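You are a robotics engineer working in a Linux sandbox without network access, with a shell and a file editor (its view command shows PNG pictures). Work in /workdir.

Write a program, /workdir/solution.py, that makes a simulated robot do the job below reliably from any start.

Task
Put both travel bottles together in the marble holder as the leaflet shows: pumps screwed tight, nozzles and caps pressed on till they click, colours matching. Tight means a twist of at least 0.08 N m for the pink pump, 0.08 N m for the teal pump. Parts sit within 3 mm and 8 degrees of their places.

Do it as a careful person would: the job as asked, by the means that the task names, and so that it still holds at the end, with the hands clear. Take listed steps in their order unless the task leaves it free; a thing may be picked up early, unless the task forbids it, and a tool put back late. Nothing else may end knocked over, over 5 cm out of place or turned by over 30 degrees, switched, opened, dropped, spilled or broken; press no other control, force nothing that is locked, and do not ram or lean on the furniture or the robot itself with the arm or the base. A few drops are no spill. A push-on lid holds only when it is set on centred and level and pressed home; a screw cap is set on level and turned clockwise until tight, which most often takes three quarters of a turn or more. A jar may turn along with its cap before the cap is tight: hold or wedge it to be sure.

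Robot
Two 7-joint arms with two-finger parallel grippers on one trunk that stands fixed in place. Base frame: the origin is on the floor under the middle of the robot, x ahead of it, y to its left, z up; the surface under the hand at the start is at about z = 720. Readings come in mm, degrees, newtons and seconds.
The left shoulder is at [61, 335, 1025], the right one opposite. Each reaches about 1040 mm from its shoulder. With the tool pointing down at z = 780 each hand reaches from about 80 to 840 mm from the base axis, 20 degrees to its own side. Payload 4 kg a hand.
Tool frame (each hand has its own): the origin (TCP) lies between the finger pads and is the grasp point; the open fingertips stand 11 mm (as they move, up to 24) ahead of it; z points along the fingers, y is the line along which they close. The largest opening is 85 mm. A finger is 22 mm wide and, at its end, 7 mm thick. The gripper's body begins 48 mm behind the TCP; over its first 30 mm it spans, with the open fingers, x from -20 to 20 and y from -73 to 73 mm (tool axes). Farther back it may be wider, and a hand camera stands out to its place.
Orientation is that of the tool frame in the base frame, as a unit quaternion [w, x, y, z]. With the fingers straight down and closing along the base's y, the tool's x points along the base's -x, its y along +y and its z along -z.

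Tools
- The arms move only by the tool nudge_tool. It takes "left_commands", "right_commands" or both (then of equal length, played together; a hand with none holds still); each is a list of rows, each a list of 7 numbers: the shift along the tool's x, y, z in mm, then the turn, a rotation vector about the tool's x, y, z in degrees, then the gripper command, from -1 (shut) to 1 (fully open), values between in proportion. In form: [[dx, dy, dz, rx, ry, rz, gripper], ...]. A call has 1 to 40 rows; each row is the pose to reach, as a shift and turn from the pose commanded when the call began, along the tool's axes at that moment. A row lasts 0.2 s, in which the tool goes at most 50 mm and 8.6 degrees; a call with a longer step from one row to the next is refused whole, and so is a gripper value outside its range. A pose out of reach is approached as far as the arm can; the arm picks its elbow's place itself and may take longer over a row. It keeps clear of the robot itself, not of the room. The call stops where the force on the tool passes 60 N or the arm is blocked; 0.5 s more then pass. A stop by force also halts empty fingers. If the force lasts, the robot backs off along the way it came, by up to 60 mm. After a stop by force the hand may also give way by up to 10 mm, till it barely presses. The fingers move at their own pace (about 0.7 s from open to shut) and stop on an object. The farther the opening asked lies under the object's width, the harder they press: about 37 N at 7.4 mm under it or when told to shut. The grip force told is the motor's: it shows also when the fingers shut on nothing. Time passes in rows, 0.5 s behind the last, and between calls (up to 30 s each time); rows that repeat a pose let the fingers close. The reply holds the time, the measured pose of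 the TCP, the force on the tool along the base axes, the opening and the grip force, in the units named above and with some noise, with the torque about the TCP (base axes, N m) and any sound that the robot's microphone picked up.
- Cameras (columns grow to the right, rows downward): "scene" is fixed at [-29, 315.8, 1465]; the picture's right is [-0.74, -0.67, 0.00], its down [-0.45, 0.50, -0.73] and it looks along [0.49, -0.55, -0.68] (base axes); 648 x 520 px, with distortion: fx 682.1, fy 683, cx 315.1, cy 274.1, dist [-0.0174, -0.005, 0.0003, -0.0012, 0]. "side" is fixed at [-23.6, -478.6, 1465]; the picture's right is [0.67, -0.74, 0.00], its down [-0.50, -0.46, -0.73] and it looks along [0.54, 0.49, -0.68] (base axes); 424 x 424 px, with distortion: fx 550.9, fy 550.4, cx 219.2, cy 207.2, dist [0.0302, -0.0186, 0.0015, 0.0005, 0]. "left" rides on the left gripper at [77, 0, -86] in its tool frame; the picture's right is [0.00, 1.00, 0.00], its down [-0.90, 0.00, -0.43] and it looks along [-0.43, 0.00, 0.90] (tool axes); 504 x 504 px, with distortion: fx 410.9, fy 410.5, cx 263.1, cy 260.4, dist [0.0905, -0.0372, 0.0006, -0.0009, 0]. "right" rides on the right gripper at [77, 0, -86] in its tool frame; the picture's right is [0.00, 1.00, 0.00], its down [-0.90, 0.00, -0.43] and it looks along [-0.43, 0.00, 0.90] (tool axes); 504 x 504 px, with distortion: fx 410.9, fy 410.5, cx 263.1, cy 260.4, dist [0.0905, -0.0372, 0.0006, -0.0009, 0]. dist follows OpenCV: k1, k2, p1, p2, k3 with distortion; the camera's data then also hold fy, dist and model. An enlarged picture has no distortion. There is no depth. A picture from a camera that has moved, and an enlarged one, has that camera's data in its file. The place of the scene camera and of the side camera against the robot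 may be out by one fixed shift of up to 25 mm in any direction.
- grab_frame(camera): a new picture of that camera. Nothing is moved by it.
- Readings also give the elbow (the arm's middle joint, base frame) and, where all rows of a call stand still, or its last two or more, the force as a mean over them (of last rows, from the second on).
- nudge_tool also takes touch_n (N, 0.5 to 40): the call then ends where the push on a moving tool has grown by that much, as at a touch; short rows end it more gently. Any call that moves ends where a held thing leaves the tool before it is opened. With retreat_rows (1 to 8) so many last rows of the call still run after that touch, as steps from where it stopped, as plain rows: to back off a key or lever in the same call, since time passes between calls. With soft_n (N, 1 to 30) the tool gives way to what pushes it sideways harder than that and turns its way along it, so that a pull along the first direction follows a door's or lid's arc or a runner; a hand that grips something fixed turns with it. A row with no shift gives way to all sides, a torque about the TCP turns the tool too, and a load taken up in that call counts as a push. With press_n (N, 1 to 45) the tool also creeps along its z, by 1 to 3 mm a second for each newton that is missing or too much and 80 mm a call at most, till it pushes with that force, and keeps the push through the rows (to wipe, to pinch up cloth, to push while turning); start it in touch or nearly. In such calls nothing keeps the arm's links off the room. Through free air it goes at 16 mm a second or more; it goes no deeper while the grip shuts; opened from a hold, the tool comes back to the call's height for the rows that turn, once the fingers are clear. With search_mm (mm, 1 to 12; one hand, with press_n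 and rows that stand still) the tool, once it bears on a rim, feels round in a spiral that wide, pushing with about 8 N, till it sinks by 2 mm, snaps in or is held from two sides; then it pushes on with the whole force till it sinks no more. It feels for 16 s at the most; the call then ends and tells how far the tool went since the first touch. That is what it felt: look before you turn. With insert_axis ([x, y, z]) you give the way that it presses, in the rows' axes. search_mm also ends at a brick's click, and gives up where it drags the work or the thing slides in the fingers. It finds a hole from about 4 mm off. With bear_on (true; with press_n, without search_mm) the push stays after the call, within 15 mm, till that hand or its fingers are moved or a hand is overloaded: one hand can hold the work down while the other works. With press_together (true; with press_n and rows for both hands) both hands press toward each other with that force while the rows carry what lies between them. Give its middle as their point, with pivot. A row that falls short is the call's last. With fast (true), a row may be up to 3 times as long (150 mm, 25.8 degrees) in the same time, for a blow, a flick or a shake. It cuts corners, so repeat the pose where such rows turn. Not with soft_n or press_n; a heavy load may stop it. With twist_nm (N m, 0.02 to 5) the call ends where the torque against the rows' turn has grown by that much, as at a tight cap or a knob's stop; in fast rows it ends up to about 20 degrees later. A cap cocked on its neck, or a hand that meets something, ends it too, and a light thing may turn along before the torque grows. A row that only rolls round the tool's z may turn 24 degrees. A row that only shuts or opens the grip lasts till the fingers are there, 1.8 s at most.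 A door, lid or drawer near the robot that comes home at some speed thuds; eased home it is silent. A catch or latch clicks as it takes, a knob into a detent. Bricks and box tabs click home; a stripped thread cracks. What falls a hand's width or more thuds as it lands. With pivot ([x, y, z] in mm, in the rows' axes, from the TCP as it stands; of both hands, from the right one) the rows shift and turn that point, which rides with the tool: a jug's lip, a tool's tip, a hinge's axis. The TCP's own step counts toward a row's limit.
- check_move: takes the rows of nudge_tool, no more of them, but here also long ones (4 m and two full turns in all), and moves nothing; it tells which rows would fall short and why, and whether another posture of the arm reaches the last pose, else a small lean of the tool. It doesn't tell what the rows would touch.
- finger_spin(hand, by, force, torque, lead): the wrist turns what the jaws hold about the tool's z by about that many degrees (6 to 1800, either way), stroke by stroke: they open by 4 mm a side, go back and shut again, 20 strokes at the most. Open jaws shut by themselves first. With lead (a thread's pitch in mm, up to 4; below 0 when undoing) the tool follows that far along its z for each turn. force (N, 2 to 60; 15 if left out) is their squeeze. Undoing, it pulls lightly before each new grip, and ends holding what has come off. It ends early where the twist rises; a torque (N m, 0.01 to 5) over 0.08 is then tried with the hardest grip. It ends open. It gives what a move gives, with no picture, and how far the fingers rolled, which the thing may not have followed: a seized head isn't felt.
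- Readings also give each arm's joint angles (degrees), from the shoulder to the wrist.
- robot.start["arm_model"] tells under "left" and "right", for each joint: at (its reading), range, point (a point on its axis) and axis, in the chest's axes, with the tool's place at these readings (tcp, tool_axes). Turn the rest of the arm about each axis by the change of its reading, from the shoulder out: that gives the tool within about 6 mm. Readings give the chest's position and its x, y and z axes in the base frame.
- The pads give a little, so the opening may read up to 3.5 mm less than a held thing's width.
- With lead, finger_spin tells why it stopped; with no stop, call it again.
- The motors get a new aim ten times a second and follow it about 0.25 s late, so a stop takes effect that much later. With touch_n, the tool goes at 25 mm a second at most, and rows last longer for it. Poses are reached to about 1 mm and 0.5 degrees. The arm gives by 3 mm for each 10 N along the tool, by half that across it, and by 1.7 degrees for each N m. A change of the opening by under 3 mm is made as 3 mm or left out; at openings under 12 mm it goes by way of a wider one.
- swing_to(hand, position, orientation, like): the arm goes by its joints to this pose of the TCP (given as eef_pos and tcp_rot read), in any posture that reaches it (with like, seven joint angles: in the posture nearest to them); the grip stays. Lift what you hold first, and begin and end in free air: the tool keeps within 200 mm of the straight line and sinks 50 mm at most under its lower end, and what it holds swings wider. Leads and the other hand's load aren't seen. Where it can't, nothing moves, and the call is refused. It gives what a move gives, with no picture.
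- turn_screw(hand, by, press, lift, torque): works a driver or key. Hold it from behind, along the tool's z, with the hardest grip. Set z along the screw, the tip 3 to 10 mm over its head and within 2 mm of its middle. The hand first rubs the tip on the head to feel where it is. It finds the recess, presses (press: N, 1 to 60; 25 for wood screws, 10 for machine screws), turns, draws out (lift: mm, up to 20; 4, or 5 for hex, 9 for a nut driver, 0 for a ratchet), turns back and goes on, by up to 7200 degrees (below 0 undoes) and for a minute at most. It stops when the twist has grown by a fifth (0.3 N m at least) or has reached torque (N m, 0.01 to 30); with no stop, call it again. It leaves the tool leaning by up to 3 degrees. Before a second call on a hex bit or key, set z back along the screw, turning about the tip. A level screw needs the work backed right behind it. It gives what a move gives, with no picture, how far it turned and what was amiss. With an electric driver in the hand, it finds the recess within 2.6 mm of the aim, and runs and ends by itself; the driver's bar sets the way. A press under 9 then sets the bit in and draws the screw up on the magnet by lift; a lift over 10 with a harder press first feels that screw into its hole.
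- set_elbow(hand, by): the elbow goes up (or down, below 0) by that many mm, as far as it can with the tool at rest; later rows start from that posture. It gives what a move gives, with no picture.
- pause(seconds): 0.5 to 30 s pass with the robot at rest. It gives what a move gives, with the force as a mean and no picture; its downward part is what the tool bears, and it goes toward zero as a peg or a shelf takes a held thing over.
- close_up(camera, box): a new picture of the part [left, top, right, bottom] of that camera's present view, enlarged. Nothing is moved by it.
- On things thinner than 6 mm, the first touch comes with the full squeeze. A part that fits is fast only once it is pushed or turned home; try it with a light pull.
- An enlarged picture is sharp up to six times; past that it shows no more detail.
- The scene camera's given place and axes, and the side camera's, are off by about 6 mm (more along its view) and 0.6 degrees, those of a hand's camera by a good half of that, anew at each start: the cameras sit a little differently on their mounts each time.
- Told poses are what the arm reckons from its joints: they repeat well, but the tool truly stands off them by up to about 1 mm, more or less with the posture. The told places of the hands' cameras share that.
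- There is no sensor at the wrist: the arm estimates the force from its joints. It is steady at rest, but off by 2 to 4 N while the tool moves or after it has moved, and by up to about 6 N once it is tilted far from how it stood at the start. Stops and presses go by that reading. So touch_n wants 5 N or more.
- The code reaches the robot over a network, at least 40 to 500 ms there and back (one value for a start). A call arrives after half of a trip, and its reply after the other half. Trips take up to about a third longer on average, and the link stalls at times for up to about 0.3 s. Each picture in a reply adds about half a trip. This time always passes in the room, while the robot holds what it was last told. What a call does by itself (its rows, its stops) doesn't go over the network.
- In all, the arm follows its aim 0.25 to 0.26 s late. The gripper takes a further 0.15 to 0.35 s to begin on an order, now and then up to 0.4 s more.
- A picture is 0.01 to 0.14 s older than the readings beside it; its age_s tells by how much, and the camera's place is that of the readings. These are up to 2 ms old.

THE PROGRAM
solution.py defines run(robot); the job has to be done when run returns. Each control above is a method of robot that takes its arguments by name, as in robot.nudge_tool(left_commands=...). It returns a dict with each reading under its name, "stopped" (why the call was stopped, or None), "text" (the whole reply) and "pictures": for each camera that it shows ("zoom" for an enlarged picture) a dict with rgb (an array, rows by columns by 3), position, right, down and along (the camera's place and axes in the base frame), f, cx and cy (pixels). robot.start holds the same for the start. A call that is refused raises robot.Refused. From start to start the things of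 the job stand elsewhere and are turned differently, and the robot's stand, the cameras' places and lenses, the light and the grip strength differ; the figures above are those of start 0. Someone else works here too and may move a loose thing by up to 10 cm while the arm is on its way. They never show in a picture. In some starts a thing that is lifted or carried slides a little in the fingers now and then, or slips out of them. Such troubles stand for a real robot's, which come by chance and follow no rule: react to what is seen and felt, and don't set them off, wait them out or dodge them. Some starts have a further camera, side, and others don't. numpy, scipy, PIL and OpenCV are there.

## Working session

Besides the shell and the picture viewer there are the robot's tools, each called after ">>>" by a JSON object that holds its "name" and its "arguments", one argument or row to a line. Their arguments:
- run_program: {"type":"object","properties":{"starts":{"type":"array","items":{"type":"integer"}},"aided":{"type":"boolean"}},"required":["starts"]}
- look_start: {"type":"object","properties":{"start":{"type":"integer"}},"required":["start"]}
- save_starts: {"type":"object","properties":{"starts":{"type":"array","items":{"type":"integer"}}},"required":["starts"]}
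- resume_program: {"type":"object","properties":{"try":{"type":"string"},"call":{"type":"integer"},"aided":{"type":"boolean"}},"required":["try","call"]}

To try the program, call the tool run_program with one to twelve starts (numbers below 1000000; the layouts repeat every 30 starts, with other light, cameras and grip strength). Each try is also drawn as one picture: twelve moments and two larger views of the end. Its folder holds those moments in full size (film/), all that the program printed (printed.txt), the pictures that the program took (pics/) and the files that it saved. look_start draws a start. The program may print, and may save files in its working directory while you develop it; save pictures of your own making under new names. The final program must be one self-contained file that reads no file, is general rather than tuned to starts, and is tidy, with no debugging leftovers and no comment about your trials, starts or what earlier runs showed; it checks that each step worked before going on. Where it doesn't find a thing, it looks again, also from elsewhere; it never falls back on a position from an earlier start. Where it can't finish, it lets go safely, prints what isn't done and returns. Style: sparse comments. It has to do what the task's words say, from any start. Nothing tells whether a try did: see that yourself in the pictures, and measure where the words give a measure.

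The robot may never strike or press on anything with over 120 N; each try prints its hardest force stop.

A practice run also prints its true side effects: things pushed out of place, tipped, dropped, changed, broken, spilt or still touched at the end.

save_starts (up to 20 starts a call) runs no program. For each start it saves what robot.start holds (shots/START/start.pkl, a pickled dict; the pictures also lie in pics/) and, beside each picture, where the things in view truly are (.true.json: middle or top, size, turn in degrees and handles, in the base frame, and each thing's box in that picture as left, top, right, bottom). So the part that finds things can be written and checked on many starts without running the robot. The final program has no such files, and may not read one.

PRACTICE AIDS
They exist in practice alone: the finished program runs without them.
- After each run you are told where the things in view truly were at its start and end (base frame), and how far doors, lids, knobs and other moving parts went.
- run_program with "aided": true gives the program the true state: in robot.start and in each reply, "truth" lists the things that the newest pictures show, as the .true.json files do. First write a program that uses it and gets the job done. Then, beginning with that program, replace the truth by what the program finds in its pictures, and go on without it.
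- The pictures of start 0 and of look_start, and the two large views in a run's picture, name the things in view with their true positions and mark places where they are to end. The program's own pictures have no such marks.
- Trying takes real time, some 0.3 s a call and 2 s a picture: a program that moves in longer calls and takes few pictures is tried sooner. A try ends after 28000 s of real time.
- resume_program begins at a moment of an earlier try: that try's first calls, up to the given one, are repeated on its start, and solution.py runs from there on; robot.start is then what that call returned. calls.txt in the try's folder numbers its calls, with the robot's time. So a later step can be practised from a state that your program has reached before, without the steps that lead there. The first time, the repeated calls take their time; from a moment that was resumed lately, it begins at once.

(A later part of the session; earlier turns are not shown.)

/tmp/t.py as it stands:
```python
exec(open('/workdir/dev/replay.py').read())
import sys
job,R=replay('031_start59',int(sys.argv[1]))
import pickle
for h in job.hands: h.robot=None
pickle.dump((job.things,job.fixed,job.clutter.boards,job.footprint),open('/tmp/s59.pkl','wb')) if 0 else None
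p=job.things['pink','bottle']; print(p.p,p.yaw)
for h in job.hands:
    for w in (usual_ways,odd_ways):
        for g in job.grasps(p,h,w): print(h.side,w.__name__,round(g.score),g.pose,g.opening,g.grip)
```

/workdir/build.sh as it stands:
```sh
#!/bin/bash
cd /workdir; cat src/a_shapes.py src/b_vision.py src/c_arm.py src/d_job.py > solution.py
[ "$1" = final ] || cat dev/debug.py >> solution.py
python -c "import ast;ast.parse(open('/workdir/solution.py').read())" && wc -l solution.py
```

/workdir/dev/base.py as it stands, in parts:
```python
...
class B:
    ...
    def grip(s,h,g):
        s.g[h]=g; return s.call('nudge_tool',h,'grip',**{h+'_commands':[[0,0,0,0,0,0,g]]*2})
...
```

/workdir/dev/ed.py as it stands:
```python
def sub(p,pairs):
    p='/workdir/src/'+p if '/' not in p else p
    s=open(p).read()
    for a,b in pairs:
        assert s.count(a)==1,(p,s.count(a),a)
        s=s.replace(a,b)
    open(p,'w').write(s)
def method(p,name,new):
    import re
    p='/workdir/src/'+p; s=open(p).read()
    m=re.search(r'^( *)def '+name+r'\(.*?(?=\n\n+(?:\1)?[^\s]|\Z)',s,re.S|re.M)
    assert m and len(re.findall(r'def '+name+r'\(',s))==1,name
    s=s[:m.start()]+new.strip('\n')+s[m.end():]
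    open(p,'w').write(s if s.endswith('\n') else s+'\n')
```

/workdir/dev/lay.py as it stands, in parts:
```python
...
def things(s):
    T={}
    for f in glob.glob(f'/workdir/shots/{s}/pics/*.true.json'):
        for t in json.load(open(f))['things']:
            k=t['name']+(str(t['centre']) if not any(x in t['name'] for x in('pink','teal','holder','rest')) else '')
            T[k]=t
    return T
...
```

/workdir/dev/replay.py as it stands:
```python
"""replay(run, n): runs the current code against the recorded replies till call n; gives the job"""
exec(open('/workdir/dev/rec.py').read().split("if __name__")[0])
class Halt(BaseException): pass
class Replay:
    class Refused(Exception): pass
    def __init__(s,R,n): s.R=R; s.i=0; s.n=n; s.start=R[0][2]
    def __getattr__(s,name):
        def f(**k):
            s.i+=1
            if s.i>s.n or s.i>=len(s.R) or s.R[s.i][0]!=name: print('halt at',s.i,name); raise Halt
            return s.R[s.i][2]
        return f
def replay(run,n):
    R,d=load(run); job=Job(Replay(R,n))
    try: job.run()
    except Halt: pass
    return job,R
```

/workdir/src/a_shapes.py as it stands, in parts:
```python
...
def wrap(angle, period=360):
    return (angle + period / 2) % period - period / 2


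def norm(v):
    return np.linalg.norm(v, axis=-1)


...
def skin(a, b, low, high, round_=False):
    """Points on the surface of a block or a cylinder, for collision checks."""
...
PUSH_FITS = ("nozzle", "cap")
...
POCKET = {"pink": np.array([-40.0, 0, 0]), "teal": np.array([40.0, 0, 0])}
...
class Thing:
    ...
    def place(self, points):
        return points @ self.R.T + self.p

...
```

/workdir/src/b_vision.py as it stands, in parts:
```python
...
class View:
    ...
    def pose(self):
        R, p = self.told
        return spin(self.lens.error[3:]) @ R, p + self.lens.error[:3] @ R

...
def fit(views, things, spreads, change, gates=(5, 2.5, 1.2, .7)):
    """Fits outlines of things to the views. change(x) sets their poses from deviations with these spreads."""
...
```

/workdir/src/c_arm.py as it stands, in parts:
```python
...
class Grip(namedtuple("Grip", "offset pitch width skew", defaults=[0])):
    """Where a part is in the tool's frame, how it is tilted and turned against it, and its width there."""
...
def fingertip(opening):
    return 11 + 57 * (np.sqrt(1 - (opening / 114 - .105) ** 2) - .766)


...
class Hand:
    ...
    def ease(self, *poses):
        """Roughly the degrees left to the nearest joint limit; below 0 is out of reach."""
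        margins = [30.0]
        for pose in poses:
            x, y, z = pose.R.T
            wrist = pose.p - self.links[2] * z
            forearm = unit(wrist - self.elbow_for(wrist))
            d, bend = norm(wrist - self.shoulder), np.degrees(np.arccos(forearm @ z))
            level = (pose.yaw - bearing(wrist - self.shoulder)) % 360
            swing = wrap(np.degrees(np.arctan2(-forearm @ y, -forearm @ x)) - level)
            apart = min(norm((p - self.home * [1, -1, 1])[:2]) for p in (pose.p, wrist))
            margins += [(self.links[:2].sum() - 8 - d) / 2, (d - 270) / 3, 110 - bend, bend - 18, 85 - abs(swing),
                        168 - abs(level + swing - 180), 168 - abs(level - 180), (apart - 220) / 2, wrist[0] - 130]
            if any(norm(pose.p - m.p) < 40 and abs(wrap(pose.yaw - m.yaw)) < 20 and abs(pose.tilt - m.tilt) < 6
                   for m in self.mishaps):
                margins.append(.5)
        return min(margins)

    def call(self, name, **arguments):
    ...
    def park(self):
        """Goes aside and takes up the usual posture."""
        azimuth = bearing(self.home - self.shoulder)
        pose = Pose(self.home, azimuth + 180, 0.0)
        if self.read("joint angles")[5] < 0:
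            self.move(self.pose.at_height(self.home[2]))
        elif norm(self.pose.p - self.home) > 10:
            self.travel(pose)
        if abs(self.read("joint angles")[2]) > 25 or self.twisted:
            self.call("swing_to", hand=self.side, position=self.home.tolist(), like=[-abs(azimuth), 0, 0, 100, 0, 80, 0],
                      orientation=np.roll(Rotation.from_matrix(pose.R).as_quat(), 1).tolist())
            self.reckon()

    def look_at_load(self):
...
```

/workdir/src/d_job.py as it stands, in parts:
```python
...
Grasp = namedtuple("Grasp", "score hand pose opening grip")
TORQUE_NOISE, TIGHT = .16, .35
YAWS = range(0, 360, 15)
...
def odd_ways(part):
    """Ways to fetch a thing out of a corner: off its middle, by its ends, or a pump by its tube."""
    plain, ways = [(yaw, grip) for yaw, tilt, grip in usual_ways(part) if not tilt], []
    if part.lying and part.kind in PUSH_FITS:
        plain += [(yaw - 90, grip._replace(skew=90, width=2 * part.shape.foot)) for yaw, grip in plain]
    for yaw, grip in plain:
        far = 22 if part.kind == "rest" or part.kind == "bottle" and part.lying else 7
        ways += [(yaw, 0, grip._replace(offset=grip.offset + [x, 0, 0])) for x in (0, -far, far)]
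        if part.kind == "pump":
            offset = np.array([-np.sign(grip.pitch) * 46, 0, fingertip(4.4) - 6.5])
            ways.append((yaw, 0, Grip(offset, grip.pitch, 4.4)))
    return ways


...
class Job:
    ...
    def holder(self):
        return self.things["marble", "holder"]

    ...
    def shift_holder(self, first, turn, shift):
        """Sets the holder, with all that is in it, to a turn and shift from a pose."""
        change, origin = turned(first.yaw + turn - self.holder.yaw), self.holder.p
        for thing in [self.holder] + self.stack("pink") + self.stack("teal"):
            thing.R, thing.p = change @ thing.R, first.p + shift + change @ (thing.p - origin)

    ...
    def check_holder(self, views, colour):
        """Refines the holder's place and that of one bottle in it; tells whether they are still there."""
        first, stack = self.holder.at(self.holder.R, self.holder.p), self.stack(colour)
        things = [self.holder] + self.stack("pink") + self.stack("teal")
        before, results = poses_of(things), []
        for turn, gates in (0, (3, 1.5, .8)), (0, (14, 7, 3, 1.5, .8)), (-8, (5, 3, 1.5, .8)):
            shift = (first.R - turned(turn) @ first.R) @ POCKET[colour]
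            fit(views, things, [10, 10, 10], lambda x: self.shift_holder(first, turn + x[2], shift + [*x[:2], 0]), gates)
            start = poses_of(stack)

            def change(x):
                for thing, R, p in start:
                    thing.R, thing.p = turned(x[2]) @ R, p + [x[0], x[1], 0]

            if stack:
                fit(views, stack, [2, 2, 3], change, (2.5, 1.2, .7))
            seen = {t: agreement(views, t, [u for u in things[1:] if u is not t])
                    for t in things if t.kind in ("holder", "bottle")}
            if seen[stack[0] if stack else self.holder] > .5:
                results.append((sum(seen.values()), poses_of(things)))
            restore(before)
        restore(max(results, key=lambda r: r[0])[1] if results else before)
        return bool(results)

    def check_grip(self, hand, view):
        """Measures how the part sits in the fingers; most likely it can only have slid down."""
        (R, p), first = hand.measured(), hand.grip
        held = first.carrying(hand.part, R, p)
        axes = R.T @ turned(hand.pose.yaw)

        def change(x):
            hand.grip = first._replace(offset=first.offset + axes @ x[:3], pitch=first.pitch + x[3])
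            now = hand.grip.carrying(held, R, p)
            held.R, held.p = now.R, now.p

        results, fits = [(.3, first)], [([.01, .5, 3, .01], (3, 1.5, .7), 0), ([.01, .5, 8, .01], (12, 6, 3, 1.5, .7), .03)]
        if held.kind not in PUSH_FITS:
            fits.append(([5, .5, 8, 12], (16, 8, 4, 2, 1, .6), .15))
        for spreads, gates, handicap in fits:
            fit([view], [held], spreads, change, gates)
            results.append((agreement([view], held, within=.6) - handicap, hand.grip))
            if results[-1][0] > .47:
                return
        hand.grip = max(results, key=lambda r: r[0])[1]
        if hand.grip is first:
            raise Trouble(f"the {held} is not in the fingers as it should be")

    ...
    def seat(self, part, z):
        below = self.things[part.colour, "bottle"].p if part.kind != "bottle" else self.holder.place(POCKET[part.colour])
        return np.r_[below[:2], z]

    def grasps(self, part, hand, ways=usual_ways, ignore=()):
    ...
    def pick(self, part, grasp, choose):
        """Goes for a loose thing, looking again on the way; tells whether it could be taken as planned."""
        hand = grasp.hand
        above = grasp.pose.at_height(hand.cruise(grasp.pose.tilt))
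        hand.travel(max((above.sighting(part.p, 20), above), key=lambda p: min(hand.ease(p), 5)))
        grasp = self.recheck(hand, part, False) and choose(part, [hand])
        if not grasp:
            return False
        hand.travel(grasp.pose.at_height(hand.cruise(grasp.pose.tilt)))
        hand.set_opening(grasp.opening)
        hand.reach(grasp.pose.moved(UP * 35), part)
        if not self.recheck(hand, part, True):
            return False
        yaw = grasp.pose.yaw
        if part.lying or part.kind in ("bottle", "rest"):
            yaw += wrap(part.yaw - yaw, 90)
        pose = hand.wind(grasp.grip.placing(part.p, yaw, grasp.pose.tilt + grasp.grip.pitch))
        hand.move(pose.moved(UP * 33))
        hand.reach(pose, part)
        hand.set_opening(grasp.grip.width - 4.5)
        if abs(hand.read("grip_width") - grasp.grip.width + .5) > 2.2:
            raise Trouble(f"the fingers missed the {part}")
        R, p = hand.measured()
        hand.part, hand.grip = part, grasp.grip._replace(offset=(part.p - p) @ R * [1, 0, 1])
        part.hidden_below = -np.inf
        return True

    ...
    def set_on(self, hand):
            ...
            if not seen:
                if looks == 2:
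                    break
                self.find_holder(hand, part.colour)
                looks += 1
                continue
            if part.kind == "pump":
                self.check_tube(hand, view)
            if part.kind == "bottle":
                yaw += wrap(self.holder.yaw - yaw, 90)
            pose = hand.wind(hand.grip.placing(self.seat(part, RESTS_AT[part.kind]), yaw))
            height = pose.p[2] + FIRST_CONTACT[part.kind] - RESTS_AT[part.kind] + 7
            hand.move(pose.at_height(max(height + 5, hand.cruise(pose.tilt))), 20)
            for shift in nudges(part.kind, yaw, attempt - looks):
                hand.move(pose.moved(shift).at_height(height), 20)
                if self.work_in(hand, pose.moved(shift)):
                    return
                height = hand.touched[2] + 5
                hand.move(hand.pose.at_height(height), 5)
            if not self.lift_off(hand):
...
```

```bash
cd /workdir; cat > /tmp/e.py <<'E'
import sys; sys.path.insert(0,'/workdir/dev')
from ed import *
sub('d_job.py',[("TORQUE_NOISE, TIGHT = .16, .35","TORQUE_NOISE, TIGHT = .14, .35"),
("""    if part.lying and part.kind in PUSH_FITS:
        plain += [(yaw - 90, grip._replace(skew=90, width=2 * part.shape.foot)) for yaw, grip in plain]
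""","""    if part.lying and part.kind != "pump":
        low, high = np.percentile(part.shape.skin[:, 2], [0, 100])
        plain += [(yaw - 90, Grip(np.array([0, -np.sign(grip.pitch) * (low + high) / 2, fingertip(high - low) - 6.5]),
                                  grip.pitch, high - low, 90)) for yaw, grip in plain]
"""),
("""        far = 22 if part.kind == "rest" or part.kind == "bottle" and part.lying else 7
""","""        far = 22 if part.kind == "rest" or part.kind == "bottle" and part.lying and not grip.skew else 7
"""),
("""        hand.part, hand.grip = part, grasp.grip._replace(offset=(part.p - p) @ R * [1, 0, 1])
""","""        offset = np.where([1, 0, 1], (part.p - p) @ R, grasp.grip.offset)
        hand.part, hand.grip = part, grasp.grip._replace(offset=offset)
""")])
sub('c_arm.py',[("""            apart = min(norm((p - self.home * [1, -1, 1])[:2]) for p in (pose.p, wrist))
""","""            apart = min(norm((p - other * [1, -1, 1])[:2]) - room
                        for p in (pose.p, wrist) for other, room in ((self.home, 220), (self.shoulder, 150)))
"""),
("(apart - 220) / 2, wrist","apart / 2, wrist"),
("""            if any(norm(pose.p - m.p) < 40 and abs(wrap(pose.yaw - m.yaw)) < 20 and abs(pose.tilt - m.tilt) < 6
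                   for m in self.mishaps):
                margins.append(.5)
""","""            failures = sum(norm(pose.p - m.p) < 40 and abs(wrap(pose.yaw - m.yaw)) < 20 and abs(pose.tilt - m.tilt) < 6
                           for m in self.mishaps)
            if failures:
                margins.append(1.5 - failures)
""")])
E
cp -r src /tmp/src_031; python /tmp/t.py 118 | tail -5; python /tmp/e.py; python /tmp/t.py 118 | tail -20
```

```text
Retrying: there is no way to take the pink bottle
Retrying: there is no way to take the pink bottle
Retrying: there is no way to take the pink bottle
halt at 119 nudge_tool
[ 668.95878208 -180.5760703   737.        ] 70.70877545781505
Retrying: the pink bottle slipped out of the fingers
halt at 102 nudge_tool
[ 669.46860263 -180.51699564  737.        ] 80.0
right odd_ways 7 Pose(p=array([ 670.51049169, -174.60814912,  746.90050885]), yaw=np.float64(-10.0), tilt=0) 84.0 Grip(offset=array([ 0.        , -6.        ,  9.90050885]), pitch=90, width=np.float64(70.0), skew=90)
right odd_ways -5 Pose(p=array([ 670.51049169, -174.60814912,  746.90050885]), yaw=np.float64(-10.0), tilt=0) 78.0 Grip(offset=array([ 0.        , -6.        ,  9.90050885]), pitch=90, width=np.float64(70.0), skew=90)
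right odd_ways 19 Pose(p=array([ 663.61683742, -173.39261188,  746.90050885]), yaw=np.float64(-10.0), tilt=0) 84.0 Grip(offset=array([-7.        , -6.        ,  9.90050885]), pitch=90, width=np.float64(70.0), skew=90)
right odd_ways 13 Pose(p=array([ 663.61683742, -173.39261188,  746.90050885]), yaw=np.float64(-10.0), tilt=0) 78.0 Grip(offset=array([-7.        , -6.        ,  9.90050885]), pitch=90, width=np.float64(70.0), skew=90)
right odd_ways -11 Pose(p=array([ 677.40414596, -175.82368637,  746.90050885]), yaw=np.float64(-10.0), tilt=0) 84.0 Grip(offset=array([ 7.        , -6.        ,  9.90050885]), pitch=90, width=np.float64(70.0), skew=90)
right odd_ways -20 Pose(p=array([ 677.40414596, -175.82368637,  746.90050885]), yaw=np.float64(-10.0), tilt=0) 78.0 Grip(offset=array([ 7.        , -6.        ,  9.90050885]), pitch=90, width=np.float64(70.0), skew=90)
```

```bash
cd /workdir; ./build.sh; awk 'length>120{print FILENAME": "FNR": "length}' src/*.py
```

```text
1738 solution.py
src/c_arm.py: 262: 121
src/d_job.py: 226: 121
src/d_job.py: 254: 124
src/d_job.py: 358: 121
```

```bash
cd /workdir; cat > /tmp/e.py <<'E'
import sys; sys.path.insert(0,'/workdir/dev')
from ed import *
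sub('c_arm.py',[("""            self.call("swing_to", hand=self.side, position=self.home.tolist(), like=[-abs(azimuth), 0, 0, 100, 0, 80, 0],
                      orientation=np.roll(Rotation.from_matrix(pose.R).as_quat(), 1).tolist())
""","""            self.call("swing_to", hand=self.side, position=self.home.tolist(),
                      orientation=np.roll(Rotation.from_matrix(pose.R).as_quat(), 1).tolist(),
                      like=[-abs(azimuth), 0, 0, 100, 0, 80, 0])
""")])
sub('d_job.py',[("""            fit(views, things, [10, 10, 10], lambda x: self.shift_holder(first, turn + x[2], shift + [*x[:2], 0]), gates)
""","""            fit(views, things, [10] * 3, lambda x: self.shift_holder(first, turn + x[2], shift + [*x[:2], 0]), gates)
"""),
("""        results, fits = [(.3, first)], [([.01, .5, 3, .01], (3, 1.5, .7), 0), ([.01, .5, 8, .01], (12, 6, 3, 1.5, .7), .03)]
""","""        results = [(.3, first)]
        fits = [([.01, .5, 3, .01], (3, 1.5, .7), 0), ([.01, .5, 8, .01], (12, 6, 3, 1.5, .7), .03)]
"""),
("""        below = self.things[part.colour, "bottle"].p if part.kind != "bottle" else self.holder.place(POCKET[part.colour])
        return np.r_[below[:2], z]
""","""        if part.kind == "bottle":
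            return np.r_[self.holder.place(POCKET[part.colour])[:2], z]
        return np.r_[self.things[part.colour, "bottle"].p[:2], z]
""")])
E
python /tmp/e.py; ./build.sh; awk 'length>120{print FILENAME": "FNR": "length}' src/*.py
```

```text
1741 solution.py
```

>>> {"name": "run_program", "arguments": {
  "starts": [39,59,60,63,64,67,72,73,74,75,76,77]
}}

```text
start 39: the program ran to its end; ended at 766 s after 329 calls; force stops 0; side effects: none; picture: runs/032_start39/film.png
truly, at the start (base frame, mm): marble bottle holder middle [306.0, 82.0, 734.0], turned -122.0 degrees; pink travel bottle middle [462.0, 1.0, 755.0], turned 24.0 degrees; teal travel bottle middle [606.0, 45.0, 755.0], turned 146.0 degrees; pink pump middle [521.0, 39.0, 734.0], turned 95.0 degrees; pink nozzle middle [404.0, 226.0, 727.0], turned -167.0 degrees; pink bottle cap middle [264.0, 216.0, 733.0], turned -138.0 degrees; teal pump middle [370.0, -159.0, 734.0], turned -55.0 degrees; teal nozzle middle [624.0, -24.0, 727.0], turned -88.0 degrees; teal bottle cap middle [503.0, 113.0, 733.0], turned 68.0 degrees; pump rest middle [468.0, -90.0, 749.0], turned -90.0 degrees; opal globe middle [529.0, -247.0, 741.0], turned 180.0 degrees; opal globe middle [456.0, -247.0, 741.0], turned 180.0 degrees; opal globe middle [383.0, -247.0, 741.0], turned 180.0 degrees; leaflet middle [761.0, 45.0, 853.0], turned -89.0 degrees; led module middle [298.0, -300.0, 735.0], turned 180.0 degrees; leaflet middle [717.0, -415.0, 853.0], turned -90.0 degrees
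truly, at the end (base frame, mm): marble bottle holder middle [306.0, 83.0, 734.0], turned -123.0 degrees; pink travel bottle middle [327.0, 117.0, 762.0], turned 57.0 degrees; teal travel bottle middle [284.0, 49.0, 762.0], turned 146.0 degrees; pink pump middle [327.0, 117.0, 777.0], turned -123.0 degrees; pink nozzle middle [327.0, 117.0, 816.0], turned -166.0 degrees; pink bottle cap middle [327.0, 117.0, 816.0], turned -141.0 degrees; teal pump middle [284.0, 49.0, 777.0], turned 125.0 degrees; teal nozzle middle [284.0, 49.0, 816.0], turned -86.0 degrees; teal bottle cap middle [284.0, 49.0, 816.0], turned 62.0 degrees; led module middle [298.0, -488.0, 735.0], turned 180.0 degrees; led module middle [298.0, -441.0, 735.0], turned 180.0 degrees; led module middle [298.0, -394.0, 735.0], turned 180.0 degrees; led module middle [298.0, -347.0, 735.0], turned 180.0 degrees; vanity mirror middle [458.0, -415.0, 738.0], turned -90.0 degrees; led module middle [298.0, -300.0, 735.0], turned 180.0 degrees; opal globe middle [383.0, -247.0, 741.0], turned 180.0 degrees
Both bottles are put together.

start 59: the program ran to its end; ended at 549 s after 254 calls; force stops 0; side effects: none; picture: runs/032_start59/film.png
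truly, at the start (base frame, mm): marble bottle holder middle [326.0, 23.0, 734.0], turned 126.0 degrees; pink travel bottle middle [627.0, -238.0, 755.0], turned -12.0 degrees; teal travel bottle middle [508.0, 37.0, 755.0], turned 37.0 degrees; pink pump middle [381.0, -115.0, 734.0], turned -107.0 degrees; pink nozzle middle [425.0, -248.0, 727.0], turned -155.0 degrees; pink bottle cap middle [465.0, -338.0, 733.0], turned -173.0 degrees; teal pump middle [631.0, -158.0, 734.0], turned 103.0 degrees; teal nozzle middle [601.0, -39.0, 727.0], turned 52.0 degrees; teal bottle cap middle [335.0, -232.0, 733.0], turned 100.0 degrees; opal globe middle [506.0, -397.0, 741.0], turned 180.0 degrees; opal globe middle [579.0, -397.0, 741.0], turned 180.0 degrees; opal globe middle [433.0, -397.0, 741.0], turned 180.0 degrees; vanity mirror middle [508.0, -565.0, 738.0], turned -90.0 degrees; pump rest middle [518.0, -240.0, 749.0], turned -90.0 degrees; led module middle [348.0, -450.0, 735.0], turned 180.0 degrees; led module middle [348.0, -497.0, 735.0], turned 180.0 degrees
truly, at the end (base frame, mm): marble bottle holder middle [325.0, 23.0, 734.0], turned 125.0 degrees; pink travel bottle middle [680.0, -223.0, 737.0], turned -131.0 degrees; teal travel bottle middle [302.0, 55.0, 762.0], turned 35.0 degrees; pink pump middle [381.0, -115.0, 734.0], turned -107.0 degrees; pink nozzle middle [425.0, -248.0, 727.0], turned -155.0 degrees; pink bottle cap middle [465.0, -338.0, 733.0], turned -173.0 degrees; teal pump middle [302.0, 55.0, 777.0], turned 141.0 degrees; teal nozzle middle [302.0, 55.0, 816.0], turned 52.0 degrees; teal bottle cap middle [302.0, 55.0, 816.0], turned 105.0 degrees; led module middle [348.0, -497.0, 735.0], turned 180.0 degrees; led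 module middle [348.0, -450.0, 735.0], turned 180.0 degrees; led module middle [348.0, -544.0, 735.0], turned 180.0 degrees; led module middle [348.0, -591.0, 735.0], turned 180.0 degrees; opal globe middle [433.0, -397.0, 741.0], turned 180.0 degrees; led module middle [348.0, -638.0, 735.0], turned 180.0 degrees; opal globe middle [506.0, -397.0, 741.0], turned 180.0 degrees
Retrying: the pink bottle slipped out of the fingers
Retrying: there is no way to take the pink bottle
Retrying: there is no way to take the pink bottle
Retrying: there is no way to take the pink bottle
Retrying: there is no way to take the pink bottle
Retrying: there is no way to take the pink bottle
Retrying: there is no way to take the pink bottle
Not done: pink bottle, pink pump, pink nozzle, pink cap

start 60: the program ran to its end; ended at 807 s after 331 calls; force stops 0; side effects: none; picture: runs/032_start60/film.png
truly, at the start (base frame, mm): marble bottle holder middle [591.0, 23.0, 734.0], turned 60.0 degrees; pink travel bottle middle [349.0, -102.0, 755.0], turned -146.0 degrees; teal travel bottle middle [461.0, 9.0, 755.0], turned 121.0 degrees; pink pump middle [502.0, -214.0, 734.0], turned -45.0 degrees; pink nozzle middle [315.0, -163.0, 727.0], turned -123.0 degrees; pink bottle cap middle [492.0, 148.0, 733.0], turned -13.0 degrees; teal pump middle [537.0, -157.0, 734.0], turned -19.0 degrees; teal nozzle middle [384.0, -34.0, 727.0], turned -107.0 degrees; teal bottle cap middle [383.0, -200.0, 733.0], turned -80.0 degrees; pump rest middle [473.0, -152.0, 749.0], turned -110.0 degrees; opal globe middle [506.0, -347.0, 741.0], turned 180.0 degrees; opal globe middle [433.0, -347.0, 741.0], turned 180.0 degrees; opal globe middle [579.0, -347.0,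 741.0], turned 180.0 degrees; led module middle [348.0, -400.0, 735.0], turned 180.0 degrees; led module middle [348.0, -447.0, 735.0], turned 180.0 degrees; leaflet middle [776.0, -62.0, 853.0], turned -89.0 degrees
truly, at the end (base frame, mm): marble bottle holder middle [591.0, 23.0, 734.0], turned 60.0 degrees; pink travel bottle middle [571.0, -12.0, 763.0], turned -120.0 degrees; teal travel bottle middle [611.0, 57.0, 762.0], turned 150.0 degrees; pink pump middle [571.0, -12.0, 777.0], turned -45.0 degrees; pink nozzle middle [571.0, -12.0, 816.0], turned -120.0 degrees; pink bottle cap middle [571.0, -12.0, 816.0], turned -16.0 degrees; teal pump middle [611.0, 57.0, 777.0], turned -90.0 degrees; teal nozzle middle [611.0, 57.0, 816.0], turned -88.0 degrees; teal bottle cap middle [611.0, 57.0, 816.0], turned -87.0 degrees; led module middle [348.0, -494.0, 735.0], turned 180.0 degrees; led module middle [348.0, -447.0, 735.0], turned 180.0 degrees; led module middle [348.0, -541.0, 735.0], turned 180.0 degrees; led module middle [348.0, -400.0, 735.0], turned 180.0 degrees; led module middle [348.0, -588.0, 735.0], turned 180.0 degrees; opal globe middle [433.0, -347.0, 741.0], turned 180.0 degrees; vanity mirror middle [508.0, -515.0, 738.0], turned -90.0 degrees
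Both bottles are put together.

start 63: the program ran to its end; ended at 849 s after 372 calls; force stops 0; side effects: none; picture: runs/032_start63/film.png
truly, at the start (base frame, mm): marble bottle holder middle [493.0, 129.0, 734.0], turned 178.0 degrees; pink travel bottle middle [419.0, 25.0, 755.0], turned -21.0 degrees; teal travel bottle middle [606.0, -78.0, 755.0], turned -27.0 degrees; pink pump middle [371.0, 69.0, 734.0], turned -63.0 degrees; pink nozzle middle [527.0, -193.0, 727.0], turned -68.0 degrees; pink bottle cap middle [400.0, 222.0, 733.0], turned -135.0 degrees; teal pump middle [329.0, -115.0, 734.0], turned -119.0 degrees; teal nozzle middle [580.0, -21.0, 727.0], turned 69.0 degrees; teal bottle cap middle [342.0, 173.0, 733.0], turned 101.0 degrees; pump rest middle [518.0, -90.0, 749.0], turned -90.0 degrees; opal globe middle [506.0, -247.0, 741.0], turned 180.0 degrees; opal globe middle [579.0, -247.0, 741.0], turned 180.0 degrees; opal globe middle [433.0, -247.0, 741.0], turned 180.0 degrees; led module middle [348.0, -300.0, 735.0], turned 180.0 degrees; led module middle [348.0, -347.0, 735.0], turned 180.0 degrees; vanity mirror middle [508.0, -415.0, 738.0], turned -90.0 degrees
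truly, at the end (base frame, mm): marble bottle holder middle [494.0, 134.0, 734.0], turned 173.0 degrees; pink travel bottle middle [534.0, 129.0, 762.0], turned -8.0 degrees; teal travel bottle middle [455.0, 139.0, 762.0], turned -7.0 degrees; pink pump middle [534.0, 129.0, 777.0], turned 97.0 degrees; pink nozzle middle [534.0, 129.0, 816.0], turned -65.0 degrees; pink bottle cap middle [534.0, 129.0, 816.0], turned -140.0 degrees; teal pump middle [455.0, 139.0, 777.0], turned -83.0 degrees; teal nozzle middle [455.0, 139.0, 816.0], turned 75.0 degrees; teal bottle cap middle [455.0, 139.0, 816.0], turned 93.0 degrees; led module middle [348.0, -488.0, 735.0], turned 180.0 degrees; led module middle [348.0, -441.0, 735.0], turned 180.0 degrees; led module middle [348.0, -394.0, 735.0], turned 180.0 degrees; led module middle [348.0, -347.0, 735.0], turned 180.0 degrees; led module middle [348.0, -300.0, 735.0], turned 180.0 degrees; vanity mirror middle [508.0, -415.0, 738.0], turned -90.0 degrees; opal globe middle [433.0, -247.0, 741.0], turned 180.0 degrees
Both bottles are put together.

start 64: the program ran to its end; ended at 929 s after 345 calls; force stops 0; side effects: none; picture: runs/032_start64/film.png
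truly, at the start (base frame, mm): marble bottle holder middle [268.0, 12.0, 734.0], turned 87.0 degrees; pink travel bottle middle [449.0, -42.0, 755.0], turned -86.0 degrees; teal travel bottle middle [520.0, -264.0, 755.0], turned 20.0 degrees; pink pump middle [401.0, -147.0, 734.0], turned -86.0 degrees; pink nozzle middle [294.0, -152.0, 727.0], turned 134.0 degrees; pink bottle cap middle [420.0, 83.0, 733.0], turned 134.0 degrees; teal pump middle [342.0, -42.0, 734.0], turned 80.0 degrees; teal nozzle middle [462.0, -255.0, 727.0], turned 39.0 degrees; teal bottle cap middle [362.0, 98.0, 733.0], turned -46.0 degrees; opal globe middle [529.0, -347.0, 741.0], turned -180.0 degrees; opal globe middle [456.0, -347.0, 741.0], turned -180.0 degrees; opal globe middle [383.0, -347.0, 741.0], turned -180.0 degrees; leaflet middle [717.0, -515.0, 853.0], turned -90.0 degrees; vanity mirror middle [458.0, -515.0, 738.0], turned -90.0 degrees; pump rest middle [460.0, -121.0, 749.0], turned -65.0 degrees; led module middle [298.0, -400.0, 735.0], turned -180.0 degrees
truly, at the end (base frame, mm): marble bottle holder middle [268.0, 12.0, 734.0], turned 87.0 degrees; pink travel bottle middle [265.0, -28.0, 762.0], turned -94.0 degrees; teal travel bottle middle [270.0, 52.0, 762.0], turned 87.0 degrees; pink pump middle [265.0, -28.0, 777.0], turned 131.0 degrees; pink nozzle middle [265.0, -28.0, 816.0], turned 130.0 degrees; pink bottle cap middle [265.0, -28.0, 816.0], turned 132.0 degrees; teal pump middle [270.0, 52.0, 777.0], turned 156.0 degrees; teal nozzle middle [270.0, 52.0, 816.0], turned 35.0 degrees; teal bottle cap middle [270.0, 52.0, 816.0], turned -50.0 degrees; led module middle [298.0, -494.0, 735.0], turned -180.0 degrees; led module middle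 [298.0, -447.0, 735.0], turned -180.0 degrees; led module middle [298.0, -541.0, 735.0], turned -180.0 degrees; led module middle [298.0, -400.0, 735.0], turned -180.0 degrees; led module middle [298.0, -588.0, 735.0], turned -180.0 degrees; opal globe middle [383.0, -347.0, 741.0], turned -180.0 degrees; vanity mirror middle [458.0, -515.0, 738.0], turned -90.0 degrees
Both bottles are put together.

start 67: the program ran to its end; ended at 1093 s after 497 calls; force stops 0; side effects: none; picture: runs/032_start67/film.png
truly, at the start (base frame, mm): marble bottle holder middle [523.0, 62.0, 734.0], turned 142.0 degrees; pink travel bottle middle [387.0, 10.0, 755.0], turned 175.0 degrees; teal travel bottle middle [328.0, -101.0, 755.0], turned 162.0 degrees; pink pump middle [401.0, 106.0, 734.0], turned 65.0 degrees; pink nozzle middle [411.0, 188.0, 727.0], turned 42.0 degrees; pink bottle cap middle [398.0, 236.0, 733.0], turned -135.0 degrees; teal pump middle [481.0, 207.0, 734.0], turned -6.0 degrees; teal nozzle middle [594.0, -166.0, 727.0], turned -35.0 degrees; teal bottle cap middle [588.0, 251.0, 733.0], turned -42.0 degrees; pump rest middle [518.0, -90.0, 749.0], turned -90.0 degrees; opal globe middle [506.0, -247.0, 741.0], turned -180.0 degrees; opal globe middle [579.0, -247.0, 741.0], turned -180.0 degrees; opal globe middle [433.0, -247.0, 741.0], turned -180.0 degrees; leaflet middle [755.0, 29.0, 853.0], turned -92.0 degrees; led module middle [348.0, -300.0, 735.0], turned -180.0 degrees; led module middle [348.0, -347.0, 735.0], turned -180.0 degrees
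truly, at the end (base frame, mm): marble bottle holder middle [525.0, 64.0, 734.0], turned 138.0 degrees; pink travel bottle middle [555.0, 38.0, 762.0], turned -132.0 degrees; teal travel bottle middle [495.0, 90.0, 762.0], turned 138.0 degrees; pink pump middle [555.0, 38.0, 777.0], turned 39.0 degrees; pink nozzle middle [555.0, 38.0, 816.0], turned -92.0 degrees; pink bottle cap middle [555.0, 38.0, 816.0], turned -132.0 degrees; teal pump middle [495.0, 90.0, 777.0], turned 98.0 degrees; teal nozzle middle [280.0, 278.0, 727.0], turned -95.0 degrees; teal bottle cap middle [588.0, 251.0, 733.0], turned -42.0 degrees; led module middle [348.0, -488.0, 735.0], turned -180.0 degrees; led module middle [348.0, -441.0, 735.0], turned -180.0 degrees; led module middle [348.0, -394.0, 735.0], turned -180.0 degrees; led module middle [348.0, -347.0, 735.0], turned -180.0 degrees; led module middle [348.0, -300.0, 735.0], turned -180.0 degrees; vanity mirror middle [508.0, -415.0, 738.0], turned -90.0 degrees; opal globe middle [433.0, -247.0, 741.0], turned -180.0 degrees
Retrying: the teal nozzle was not in its place
Retrying: there is no way to take the teal nozzle
Retrying: there is no way to take the teal nozzle
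Retrying: there is no way to take the teal nozzle
Retrying: there is no way to take the teal nozzle
Retrying: there is no way to take the teal nozzle
Retrying: there is no way to take the teal nozzle
Not done: teal nozzle, teal cap

start 72: the program ran to its end; ended at 876 s after 384 calls; force stops 0; side effects: none; picture: runs/032_start72/film.png
truly, at the start (base frame, mm): marble bottle holder middle [518.0, -32.0, 734.0], turned -84.0 degrees; pink travel bottle middle [418.0, 21.0, 755.0], turned 139.0 degrees; teal travel bottle middle [403.0, -90.0, 755.0], turned 122.0 degrees; pink pump middle [598.0, -82.0, 734.0], turned -177.0 degrees; pink nozzle middle [475.0, 119.0, 727.0], turned 174.0 degrees; pink bottle cap middle [421.0, -227.0, 733.0], turned 113.0 degrees; teal pump middle [625.0, 31.0, 734.0], turned -100.0 degrees; teal nozzle middle [531.0, 84.0, 727.0], turned 35.0 degrees; teal bottle cap middle [426.0, 79.0, 733.0], turned 91.0 degrees; pump rest middle [518.0, -190.0, 749.0], turned -90.0 degrees; opal globe middle [506.0, -347.0, 741.0], turned 180.0 degrees; opal globe middle [433.0, -347.0, 741.0], turned 180.0 degrees; opal globe middle [579.0, -347.0, 741.0], turned 180.0 degrees; led module middle [348.0, -400.0, 735.0], turned 180.0 degrees; led module middle [348.0, -447.0, 735.0], turned 180.0 degrees; leaflet middle [787.0, -55.0, 853.0], turned -88.0 degrees
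truly, at the end (base frame, mm): marble bottle holder middle [517.0, -32.0, 734.0], turned -84.0 degrees; pink travel bottle middle [514.0, 8.0, 762.0], turned 95.0 degrees; teal travel bottle middle [521.0, -72.0, 762.0], turned 96.0 degrees; pink pump middle [514.0, 8.0, 777.0], turned 101.0 degrees; pink nozzle middle [514.0, 8.0, 817.0], turned 171.0 degrees; pink bottle cap middle [514.0, 8.0, 816.0], turned 120.0 degrees; teal pump middle [521.0, -72.0, 777.0], turned -101.0 degrees; teal nozzle middle [521.0, -72.0, 816.0], turned -100.0 degrees; teal bottle cap middle [521.0, -72.0, 816.0], turned 105.0 degrees; led module middle [348.0, -494.0, 735.0], turned 180.0 degrees; led module middle [348.0, -447.0, 735.0], turned 180.0 degrees; led module middle [348.0, -541.0, 735.0], turned 180.0 degrees; led module middle [348.0, -400.0, 735.0], turned 180.0 degrees; led module middle [348.0, -588.0, 735.0], turned 180.0 degrees; opal globe middle [433.0, -347.0, 741.0], turned 180.0 degrees; vanity mirror middle [508.0, -515.0, 738.0], turned -90.0 degrees
Retrying: the teal pump slipped out of the fingers
Both bottles are put together.

start 73: the program ran to its end; ended at 894 s after 377 calls; force stops 0; side effects: none; picture: runs/032_start73/film.png
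truly, at the start (base frame, mm): marble bottle holder middle [489.0, -64.0, 734.0], turned 109.0 degrees; pink travel bottle middle [374.0, -60.0, 755.0], turned 41.0 degrees; teal travel bottle middle [587.0, -25.0, 755.0], turned -49.0 degrees; pink pump middle [581.0, -145.0, 734.0], turned 85.0 degrees; pink nozzle middle [492.0, -310.0, 727.0], turned 44.0 degrees; pink bottle cap middle [307.0, -200.0, 733.0], turned 22.0 degrees; teal pump middle [627.0, -227.0, 734.0], turned -108.0 degrees; teal nozzle middle [282.0, -33.0, 727.0], turned -160.0 degrees; teal bottle cap middle [445.0, -176.0, 733.0], turned -82.0 degrees; opal globe middle [506.0, -397.0, 741.0], turned -180.0 degrees; opal globe middle [433.0, -397.0, 741.0], turned -180.0 degrees; opal globe middle [579.0, -397.0, 741.0], turned -180.0 degrees; led module middle [348.0, -450.0, 735.0], turned -180.0 degrees; pump rest middle [518.0, -240.0, 749.0], turned -90.0 degrees; led module middle [348.0, -497.0, 735.0], turned -180.0 degrees; vanity mirror middle [508.0, -565.0, 738.0], turned -90.0 degrees
truly, at the end (base frame, mm): marble bottle holder middle [492.0, -62.0, 734.0], turned 104.0 degrees; pink travel bottle middle [502.0, -101.0, 763.0], turned 14.0 degrees; teal travel bottle middle [483.0, -24.0, 762.0], turned -76.0 degrees; pink pump middle [502.0, -101.0, 777.0], turned 112.0 degrees; pink nozzle middle [502.0, -101.0, 816.0], turned 41.0 degrees; pink bottle cap middle [502.0, -101.0, 816.0], turned 16.0 degrees; teal pump middle [483.0, -24.0, 777.0], turned -91.0 degrees; teal nozzle middle [483.0, -24.0, 816.0], turned -164.0 degrees; teal bottle cap middle [483.0, -24.0, 816.0], turned -83.0 degrees; led module middle [348.0, -497.0, 735.0], turned -180.0 degrees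; led module middle [348.0, -450.0, 735.0], turned -180.0 degrees; led module middle [348.0, -544.0, 735.0], turned -180.0 degrees; led module middle [348.0, -591.0, 735.0], turned -180.0 degrees; opal globe middle [433.0, -397.0, 741.0], turned -180.0 degrees; led module middle [348.0, -638.0, 735.0], turned -180.0 degrees; opal globe middle [506.0, -397.0, 741.0], turned -180.0 degrees
Both bottles are put together.

start 74: the program ran to its end; ended at 831 s after 367 calls; force stops 0; side effects: none; picture: runs/032_start74/film.png
truly, at the start (base frame, mm): marble bottle holder middle [434.0, 53.0, 734.0], turned 109.0 degrees; pink travel bottle middle [528.0, 114.0, 755.0], turned 22.0 degrees; teal travel bottle middle [315.0, 3.0, 755.0], turned -66.0 degrees; pink pump middle [632.0, -64.0, 734.0], turned -78.0 degrees; pink nozzle middle [575.0, 54.0, 727.0], turned 46.0 degrees; pink bottle cap middle [612.0, 2.0, 733.0], turned -26.0 degrees; teal pump middle [601.0, 148.0, 734.0], turned -148.0 degrees; teal nozzle middle [350.0, -145.0, 727.0], turned 38.0 degrees; teal bottle cap middle [444.0, -84.0, 733.0], turned 88.0 degrees; pump rest middle [518.0, -140.0, 749.0], turned -90.0 degrees; opal globe middle [506.0, -297.0, 741.0], turned 180.0 degrees; opal globe middle [433.0, -297.0, 741.0], turned 180.0 degrees; opal globe middle [579.0, -297.0, 741.0], turned 180.0 degrees; led module middle [348.0, -350.0, 735.0], turned 180.0 degrees; led module middle [348.0, -397.0, 735.0], turned 180.0 degrees; vanity mirror middle [508.0, -465.0, 738.0], turned -90.0 degrees
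truly, at the end (base frame, mm): marble bottle holder middle [434.0, 53.0, 734.0], turned 109.0 degrees; pink travel bottle middle [447.0, 15.0, 762.0], turned 19.0 degrees; teal travel bottle middle [421.0, 91.0, 762.0], turned -72.0 degrees; pink pump middle [447.0, 15.0, 777.0], turned -36.0 degrees; pink nozzle middle [447.0, 15.0, 816.0], turned 48.0 degrees; pink bottle cap middle [447.0, 15.0, 816.0], turned -27.0 degrees; teal pump middle [421.0, 91.0, 777.0], turned -118.0 degrees; teal nozzle middle [421.0, 91.0, 816.0], turned 40.0 degrees; teal bottle cap middle [421.0, 91.0, 816.0], turned 94.0 degrees; led module middle [348.0, -491.0, 735.0], turned 180.0 degrees; led module middle [348.0, -444.0, 735.0], turned 180.0 degrees; led module middle [348.0, -538.0, 735.0], turned 180.0 degrees; led module middle [348.0, -397.0, 735.0], turned 180.0 degrees; led module middle [348.0, -350.0, 735.0], turned 180.0 degrees; vanity mirror middle [508.0, -465.0, 738.0], turned -90.0 degrees; opal globe middle [433.0, -297.0, 741.0], turned 180.0 degrees
Both bottles are put together.

start 75: the program ran to its end; ended at 1056 s after 434 calls; force stops 0; side effects: none; picture: runs/032_start75/film.png
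truly, at the start (base frame, mm): marble bottle holder middle [515.0, -34.0, 734.0], turned -92.0 degrees; pink travel bottle middle [615.0, 50.0, 755.0], turned 88.0 degrees; teal travel bottle middle [292.0, 45.0, 755.0], turned 69.0 degrees; pink pump middle [441.0, -58.0, 734.0], turned 95.0 degrees; pink nozzle middle [627.0, -116.0, 727.0], turned 62.0 degrees; pink bottle cap middle [406.0, 96.0, 733.0], turned -106.0 degrees; teal pump middle [472.0, -140.0, 734.0], turned 59.0 degrees; teal nozzle middle [385.0, -29.0, 727.0], turned -106.0 degrees; teal bottle cap middle [617.0, 107.0, 733.0], turned 67.0 degrees; opal globe middle [579.0, -297.0, 741.0], turned -180.0 degrees; opal globe middle [506.0, -297.0, 741.0], turned -180.0 degrees; pump rest middle [529.0, -169.0, 749.0], turned -92.0 degrees; opal globe middle [433.0, -297.0, 741.0], turned -180.0 degrees; vanity mirror middle [508.0, -465.0, 738.0], turned -90.0 degrees; leaflet middle [767.0, -465.0, 853.0], turned -90.0 degrees; led module middle [348.0, -350.0, 735.0], turned -180.0 degrees
truly, at the end (base frame, mm): marble bottle holder middle [515.0, -33.0, 734.0], turned -93.0 degrees; pink travel bottle middle [518.0, 7.0, 762.0], turned 87.0 degrees; teal travel bottle middle [514.0, -73.0, 762.0], turned 86.0 degrees; pink pump middle [518.0, 7.0, 777.0], turned -117.0 degrees; pink nozzle middle [518.0, 7.0, 816.0], turned 58.0 degrees; pink bottle cap middle [518.0, 7.0, 816.0], turned -103.0 degrees; teal pump middle [514.0, -73.0, 777.0], turned -117.0 degrees; teal nozzle middle [514.0, -73.0, 816.0], turned -108.0 degrees; teal bottle cap middle [514.0, -73.0, 816.0], turned 64.0 degrees; led module middle [348.0, -491.0, 735.0], turned -180.0 degrees; led module middle [348.0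, -444.0, 735.0], turned -180.0 degrees; led module middle [348.0, -538.0, 735.0], turned -180.0 degrees; led module middle [348.0, -397.0, 735.0], turned -180.0 degrees; led module middle [348.0, -350.0, 735.0], turned -180.0 degrees; vanity mirror middle [508.0, -465.0, 738.0], turned -90.0 degrees; opal globe middle [433.0, -297.0, 741.0], turned -180.0 degrees
Retrying: the holder is not in sight
Both bottles are put together.

start 76: the program ran to its end; ended at 857 s after 373 calls; force stops 0; side effects: none; picture: runs/032_start76/film.png
truly, at the start (base frame, mm): marble bottle holder middle [401.0, 135.0, 734.0], turned -166.0 degrees; pink travel bottle middle [530.0, 259.0, 755.0], turned -10.0 degrees; teal travel bottle middle [497.0, -102.0, 755.0], turned 164.0 degrees; pink pump middle [574.0, 166.0, 734.0], turned 172.0 degrees; pink nozzle middle [397.0, -54.0, 727.0], turned -134.0 degrees; pink bottle cap middle [335.0, 239.0, 733.0], turned 61.0 degrees; teal pump middle [516.0, 56.0, 734.0], turned -101.0 degrees; teal nozzle middle [595.0, 16.0, 727.0], turned 59.0 degrees; teal bottle cap middle [363.0, -135.0, 733.0], turned -173.0 degrees; opal globe middle [506.0, -197.0, 741.0], turned 180.0 degrees; opal globe middle [433.0, -197.0, 741.0], turned 180.0 degrees; opal globe middle [579.0, -197.0, 741.0], turned 180.0 degrees; vanity mirror middle [508.0, -365.0, 738.0], turned -90.0 degrees; led module middle [348.0, -250.0, 735.0], turned 180.0 degrees; pump rest middle [518.0, -40.0, 749.0], turned -90.0 degrees; led module middle [348.0, -297.0, 735.0], turned 180.0 degrees
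truly, at the end (base frame, mm): marble bottle holder middle [400.0, 138.0, 734.0], turned -169.0 degrees; pink travel bottle middle [440.0, 146.0, 762.0], turned 11.0 degrees; teal travel bottle middle [361.0, 131.0, 762.0], turned -169.0 degrees; pink pump middle [440.0, 146.0, 777.0], turned 116.0 degrees; pink nozzle middle [440.0, 146.0, 816.0], turned -132.0 degrees; pink bottle cap middle [440.0, 146.0, 816.0], turned 58.0 degrees; teal pump middle [361.0, 131.0, 777.0], turned -149.0 degrees; teal nozzle middle [361.0, 131.0, 816.0], turned 88.0 degrees; teal bottle cap middle [361.0, 131.0, 816.0], turned -173.0 degrees; led module middle [348.0, -438.0, 735.0], turned 180.0 degrees; led module middle [348.0, -391.0, 735.0], turned 180.0 degrees; led module middle [348.0, -344.0, 735.0], turned 180.0 degrees; led module middle [348.0, -297.0, 735.0], turned 180.0 degrees; led module middle [348.0, -250.0, 735.0], turned 180.0 degrees; vanity mirror middle [508.0, -365.0, 738.0], turned -90.0 degrees
Both bottles are put together.

start 77: the program ran to its end; ended at 842 s after 347 calls; force stops 0; side effects: none; picture: runs/032_start77/film.png
truly, at the start (base frame, mm): marble bottle holder middle [497.0, -3.0, 734.0], turned -83.0 degrees; pink travel bottle middle [391.0, 61.0, 755.0], turned -162.0 degrees; teal travel bottle middle [387.0, -73.0, 755.0], turned -104.0 degrees; pink pump middle [415.0, 174.0, 734.0], turned -35.0 degrees; pink nozzle middle [605.0, -6.0, 727.0], turned -106.0 degrees; pink bottle cap middle [580.0, 91.0, 733.0], turned -81.0 degrees; teal pump middle [650.0, 79.0, 734.0], turned 102.0 degrees; teal nozzle middle [599.0, -50.0, 727.0], turned 116.0 degrees; teal bottle cap middle [309.0,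 -47.0, 733.0], turned 37.0 degrees; opal globe middle [506.0, -297.0, 741.0], turned 180.0 degrees; opal globe middle [433.0, -297.0, 741.0], turned 180.0 degrees; opal globe middle [579.0, -297.0, 741.0], turned 180.0 degrees; pump rest middle [518.0, -140.0, 749.0], turned -90.0 degrees; led module middle [348.0, -350.0, 735.0], turned 180.0 degrees; led module middle [348.0, -397.0, 735.0], turned 180.0 degrees; vanity mirror middle [508.0, -465.0, 738.0], turned -90.0 degrees
truly, at the end (base frame, mm): marble bottle holder middle [508.0, -4.0, 734.0], turned -96.0 degrees; pink travel bottle middle [513.0, 35.0, 762.0], turned 174.0 degrees; teal travel bottle middle [505.0, -44.0, 762.0], turned -96.0 degrees; pink pump middle [513.0, 35.0, 777.0], turned -36.0 degrees; pink nozzle middle [513.0, 35.0, 816.0], turned -108.0 degrees; pink bottle cap middle [513.0, 35.0, 816.0], turned -88.0 degrees; teal pump middle [505.0, -44.0, 777.0], turned 8.0 degrees; teal nozzle middle [505.0, -44.0, 816.0], turned 111.0 degrees; teal bottle cap middle [505.0, -44.0, 816.0], turned 34.0 degrees; led module middle [348.0, -491.0, 735.0], turned 180.0 degrees; led module middle [348.0, -444.0, 735.0], turned 180.0 degrees; led module middle [348.0, -538.0, 735.0], turned 180.0 degrees; led module middle [348.0, -397.0, 735.0], turned 180.0 degrees; led module middle [348.0, -350.0, 735.0], turned 180.0 degrees; vanity mirror middle [508.0, -465.0, 738.0], turned -90.0 degrees; opal globe middle [433.0, -297.0, 741.0], turned 180.0 degrees
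Both bottles are put together.
```

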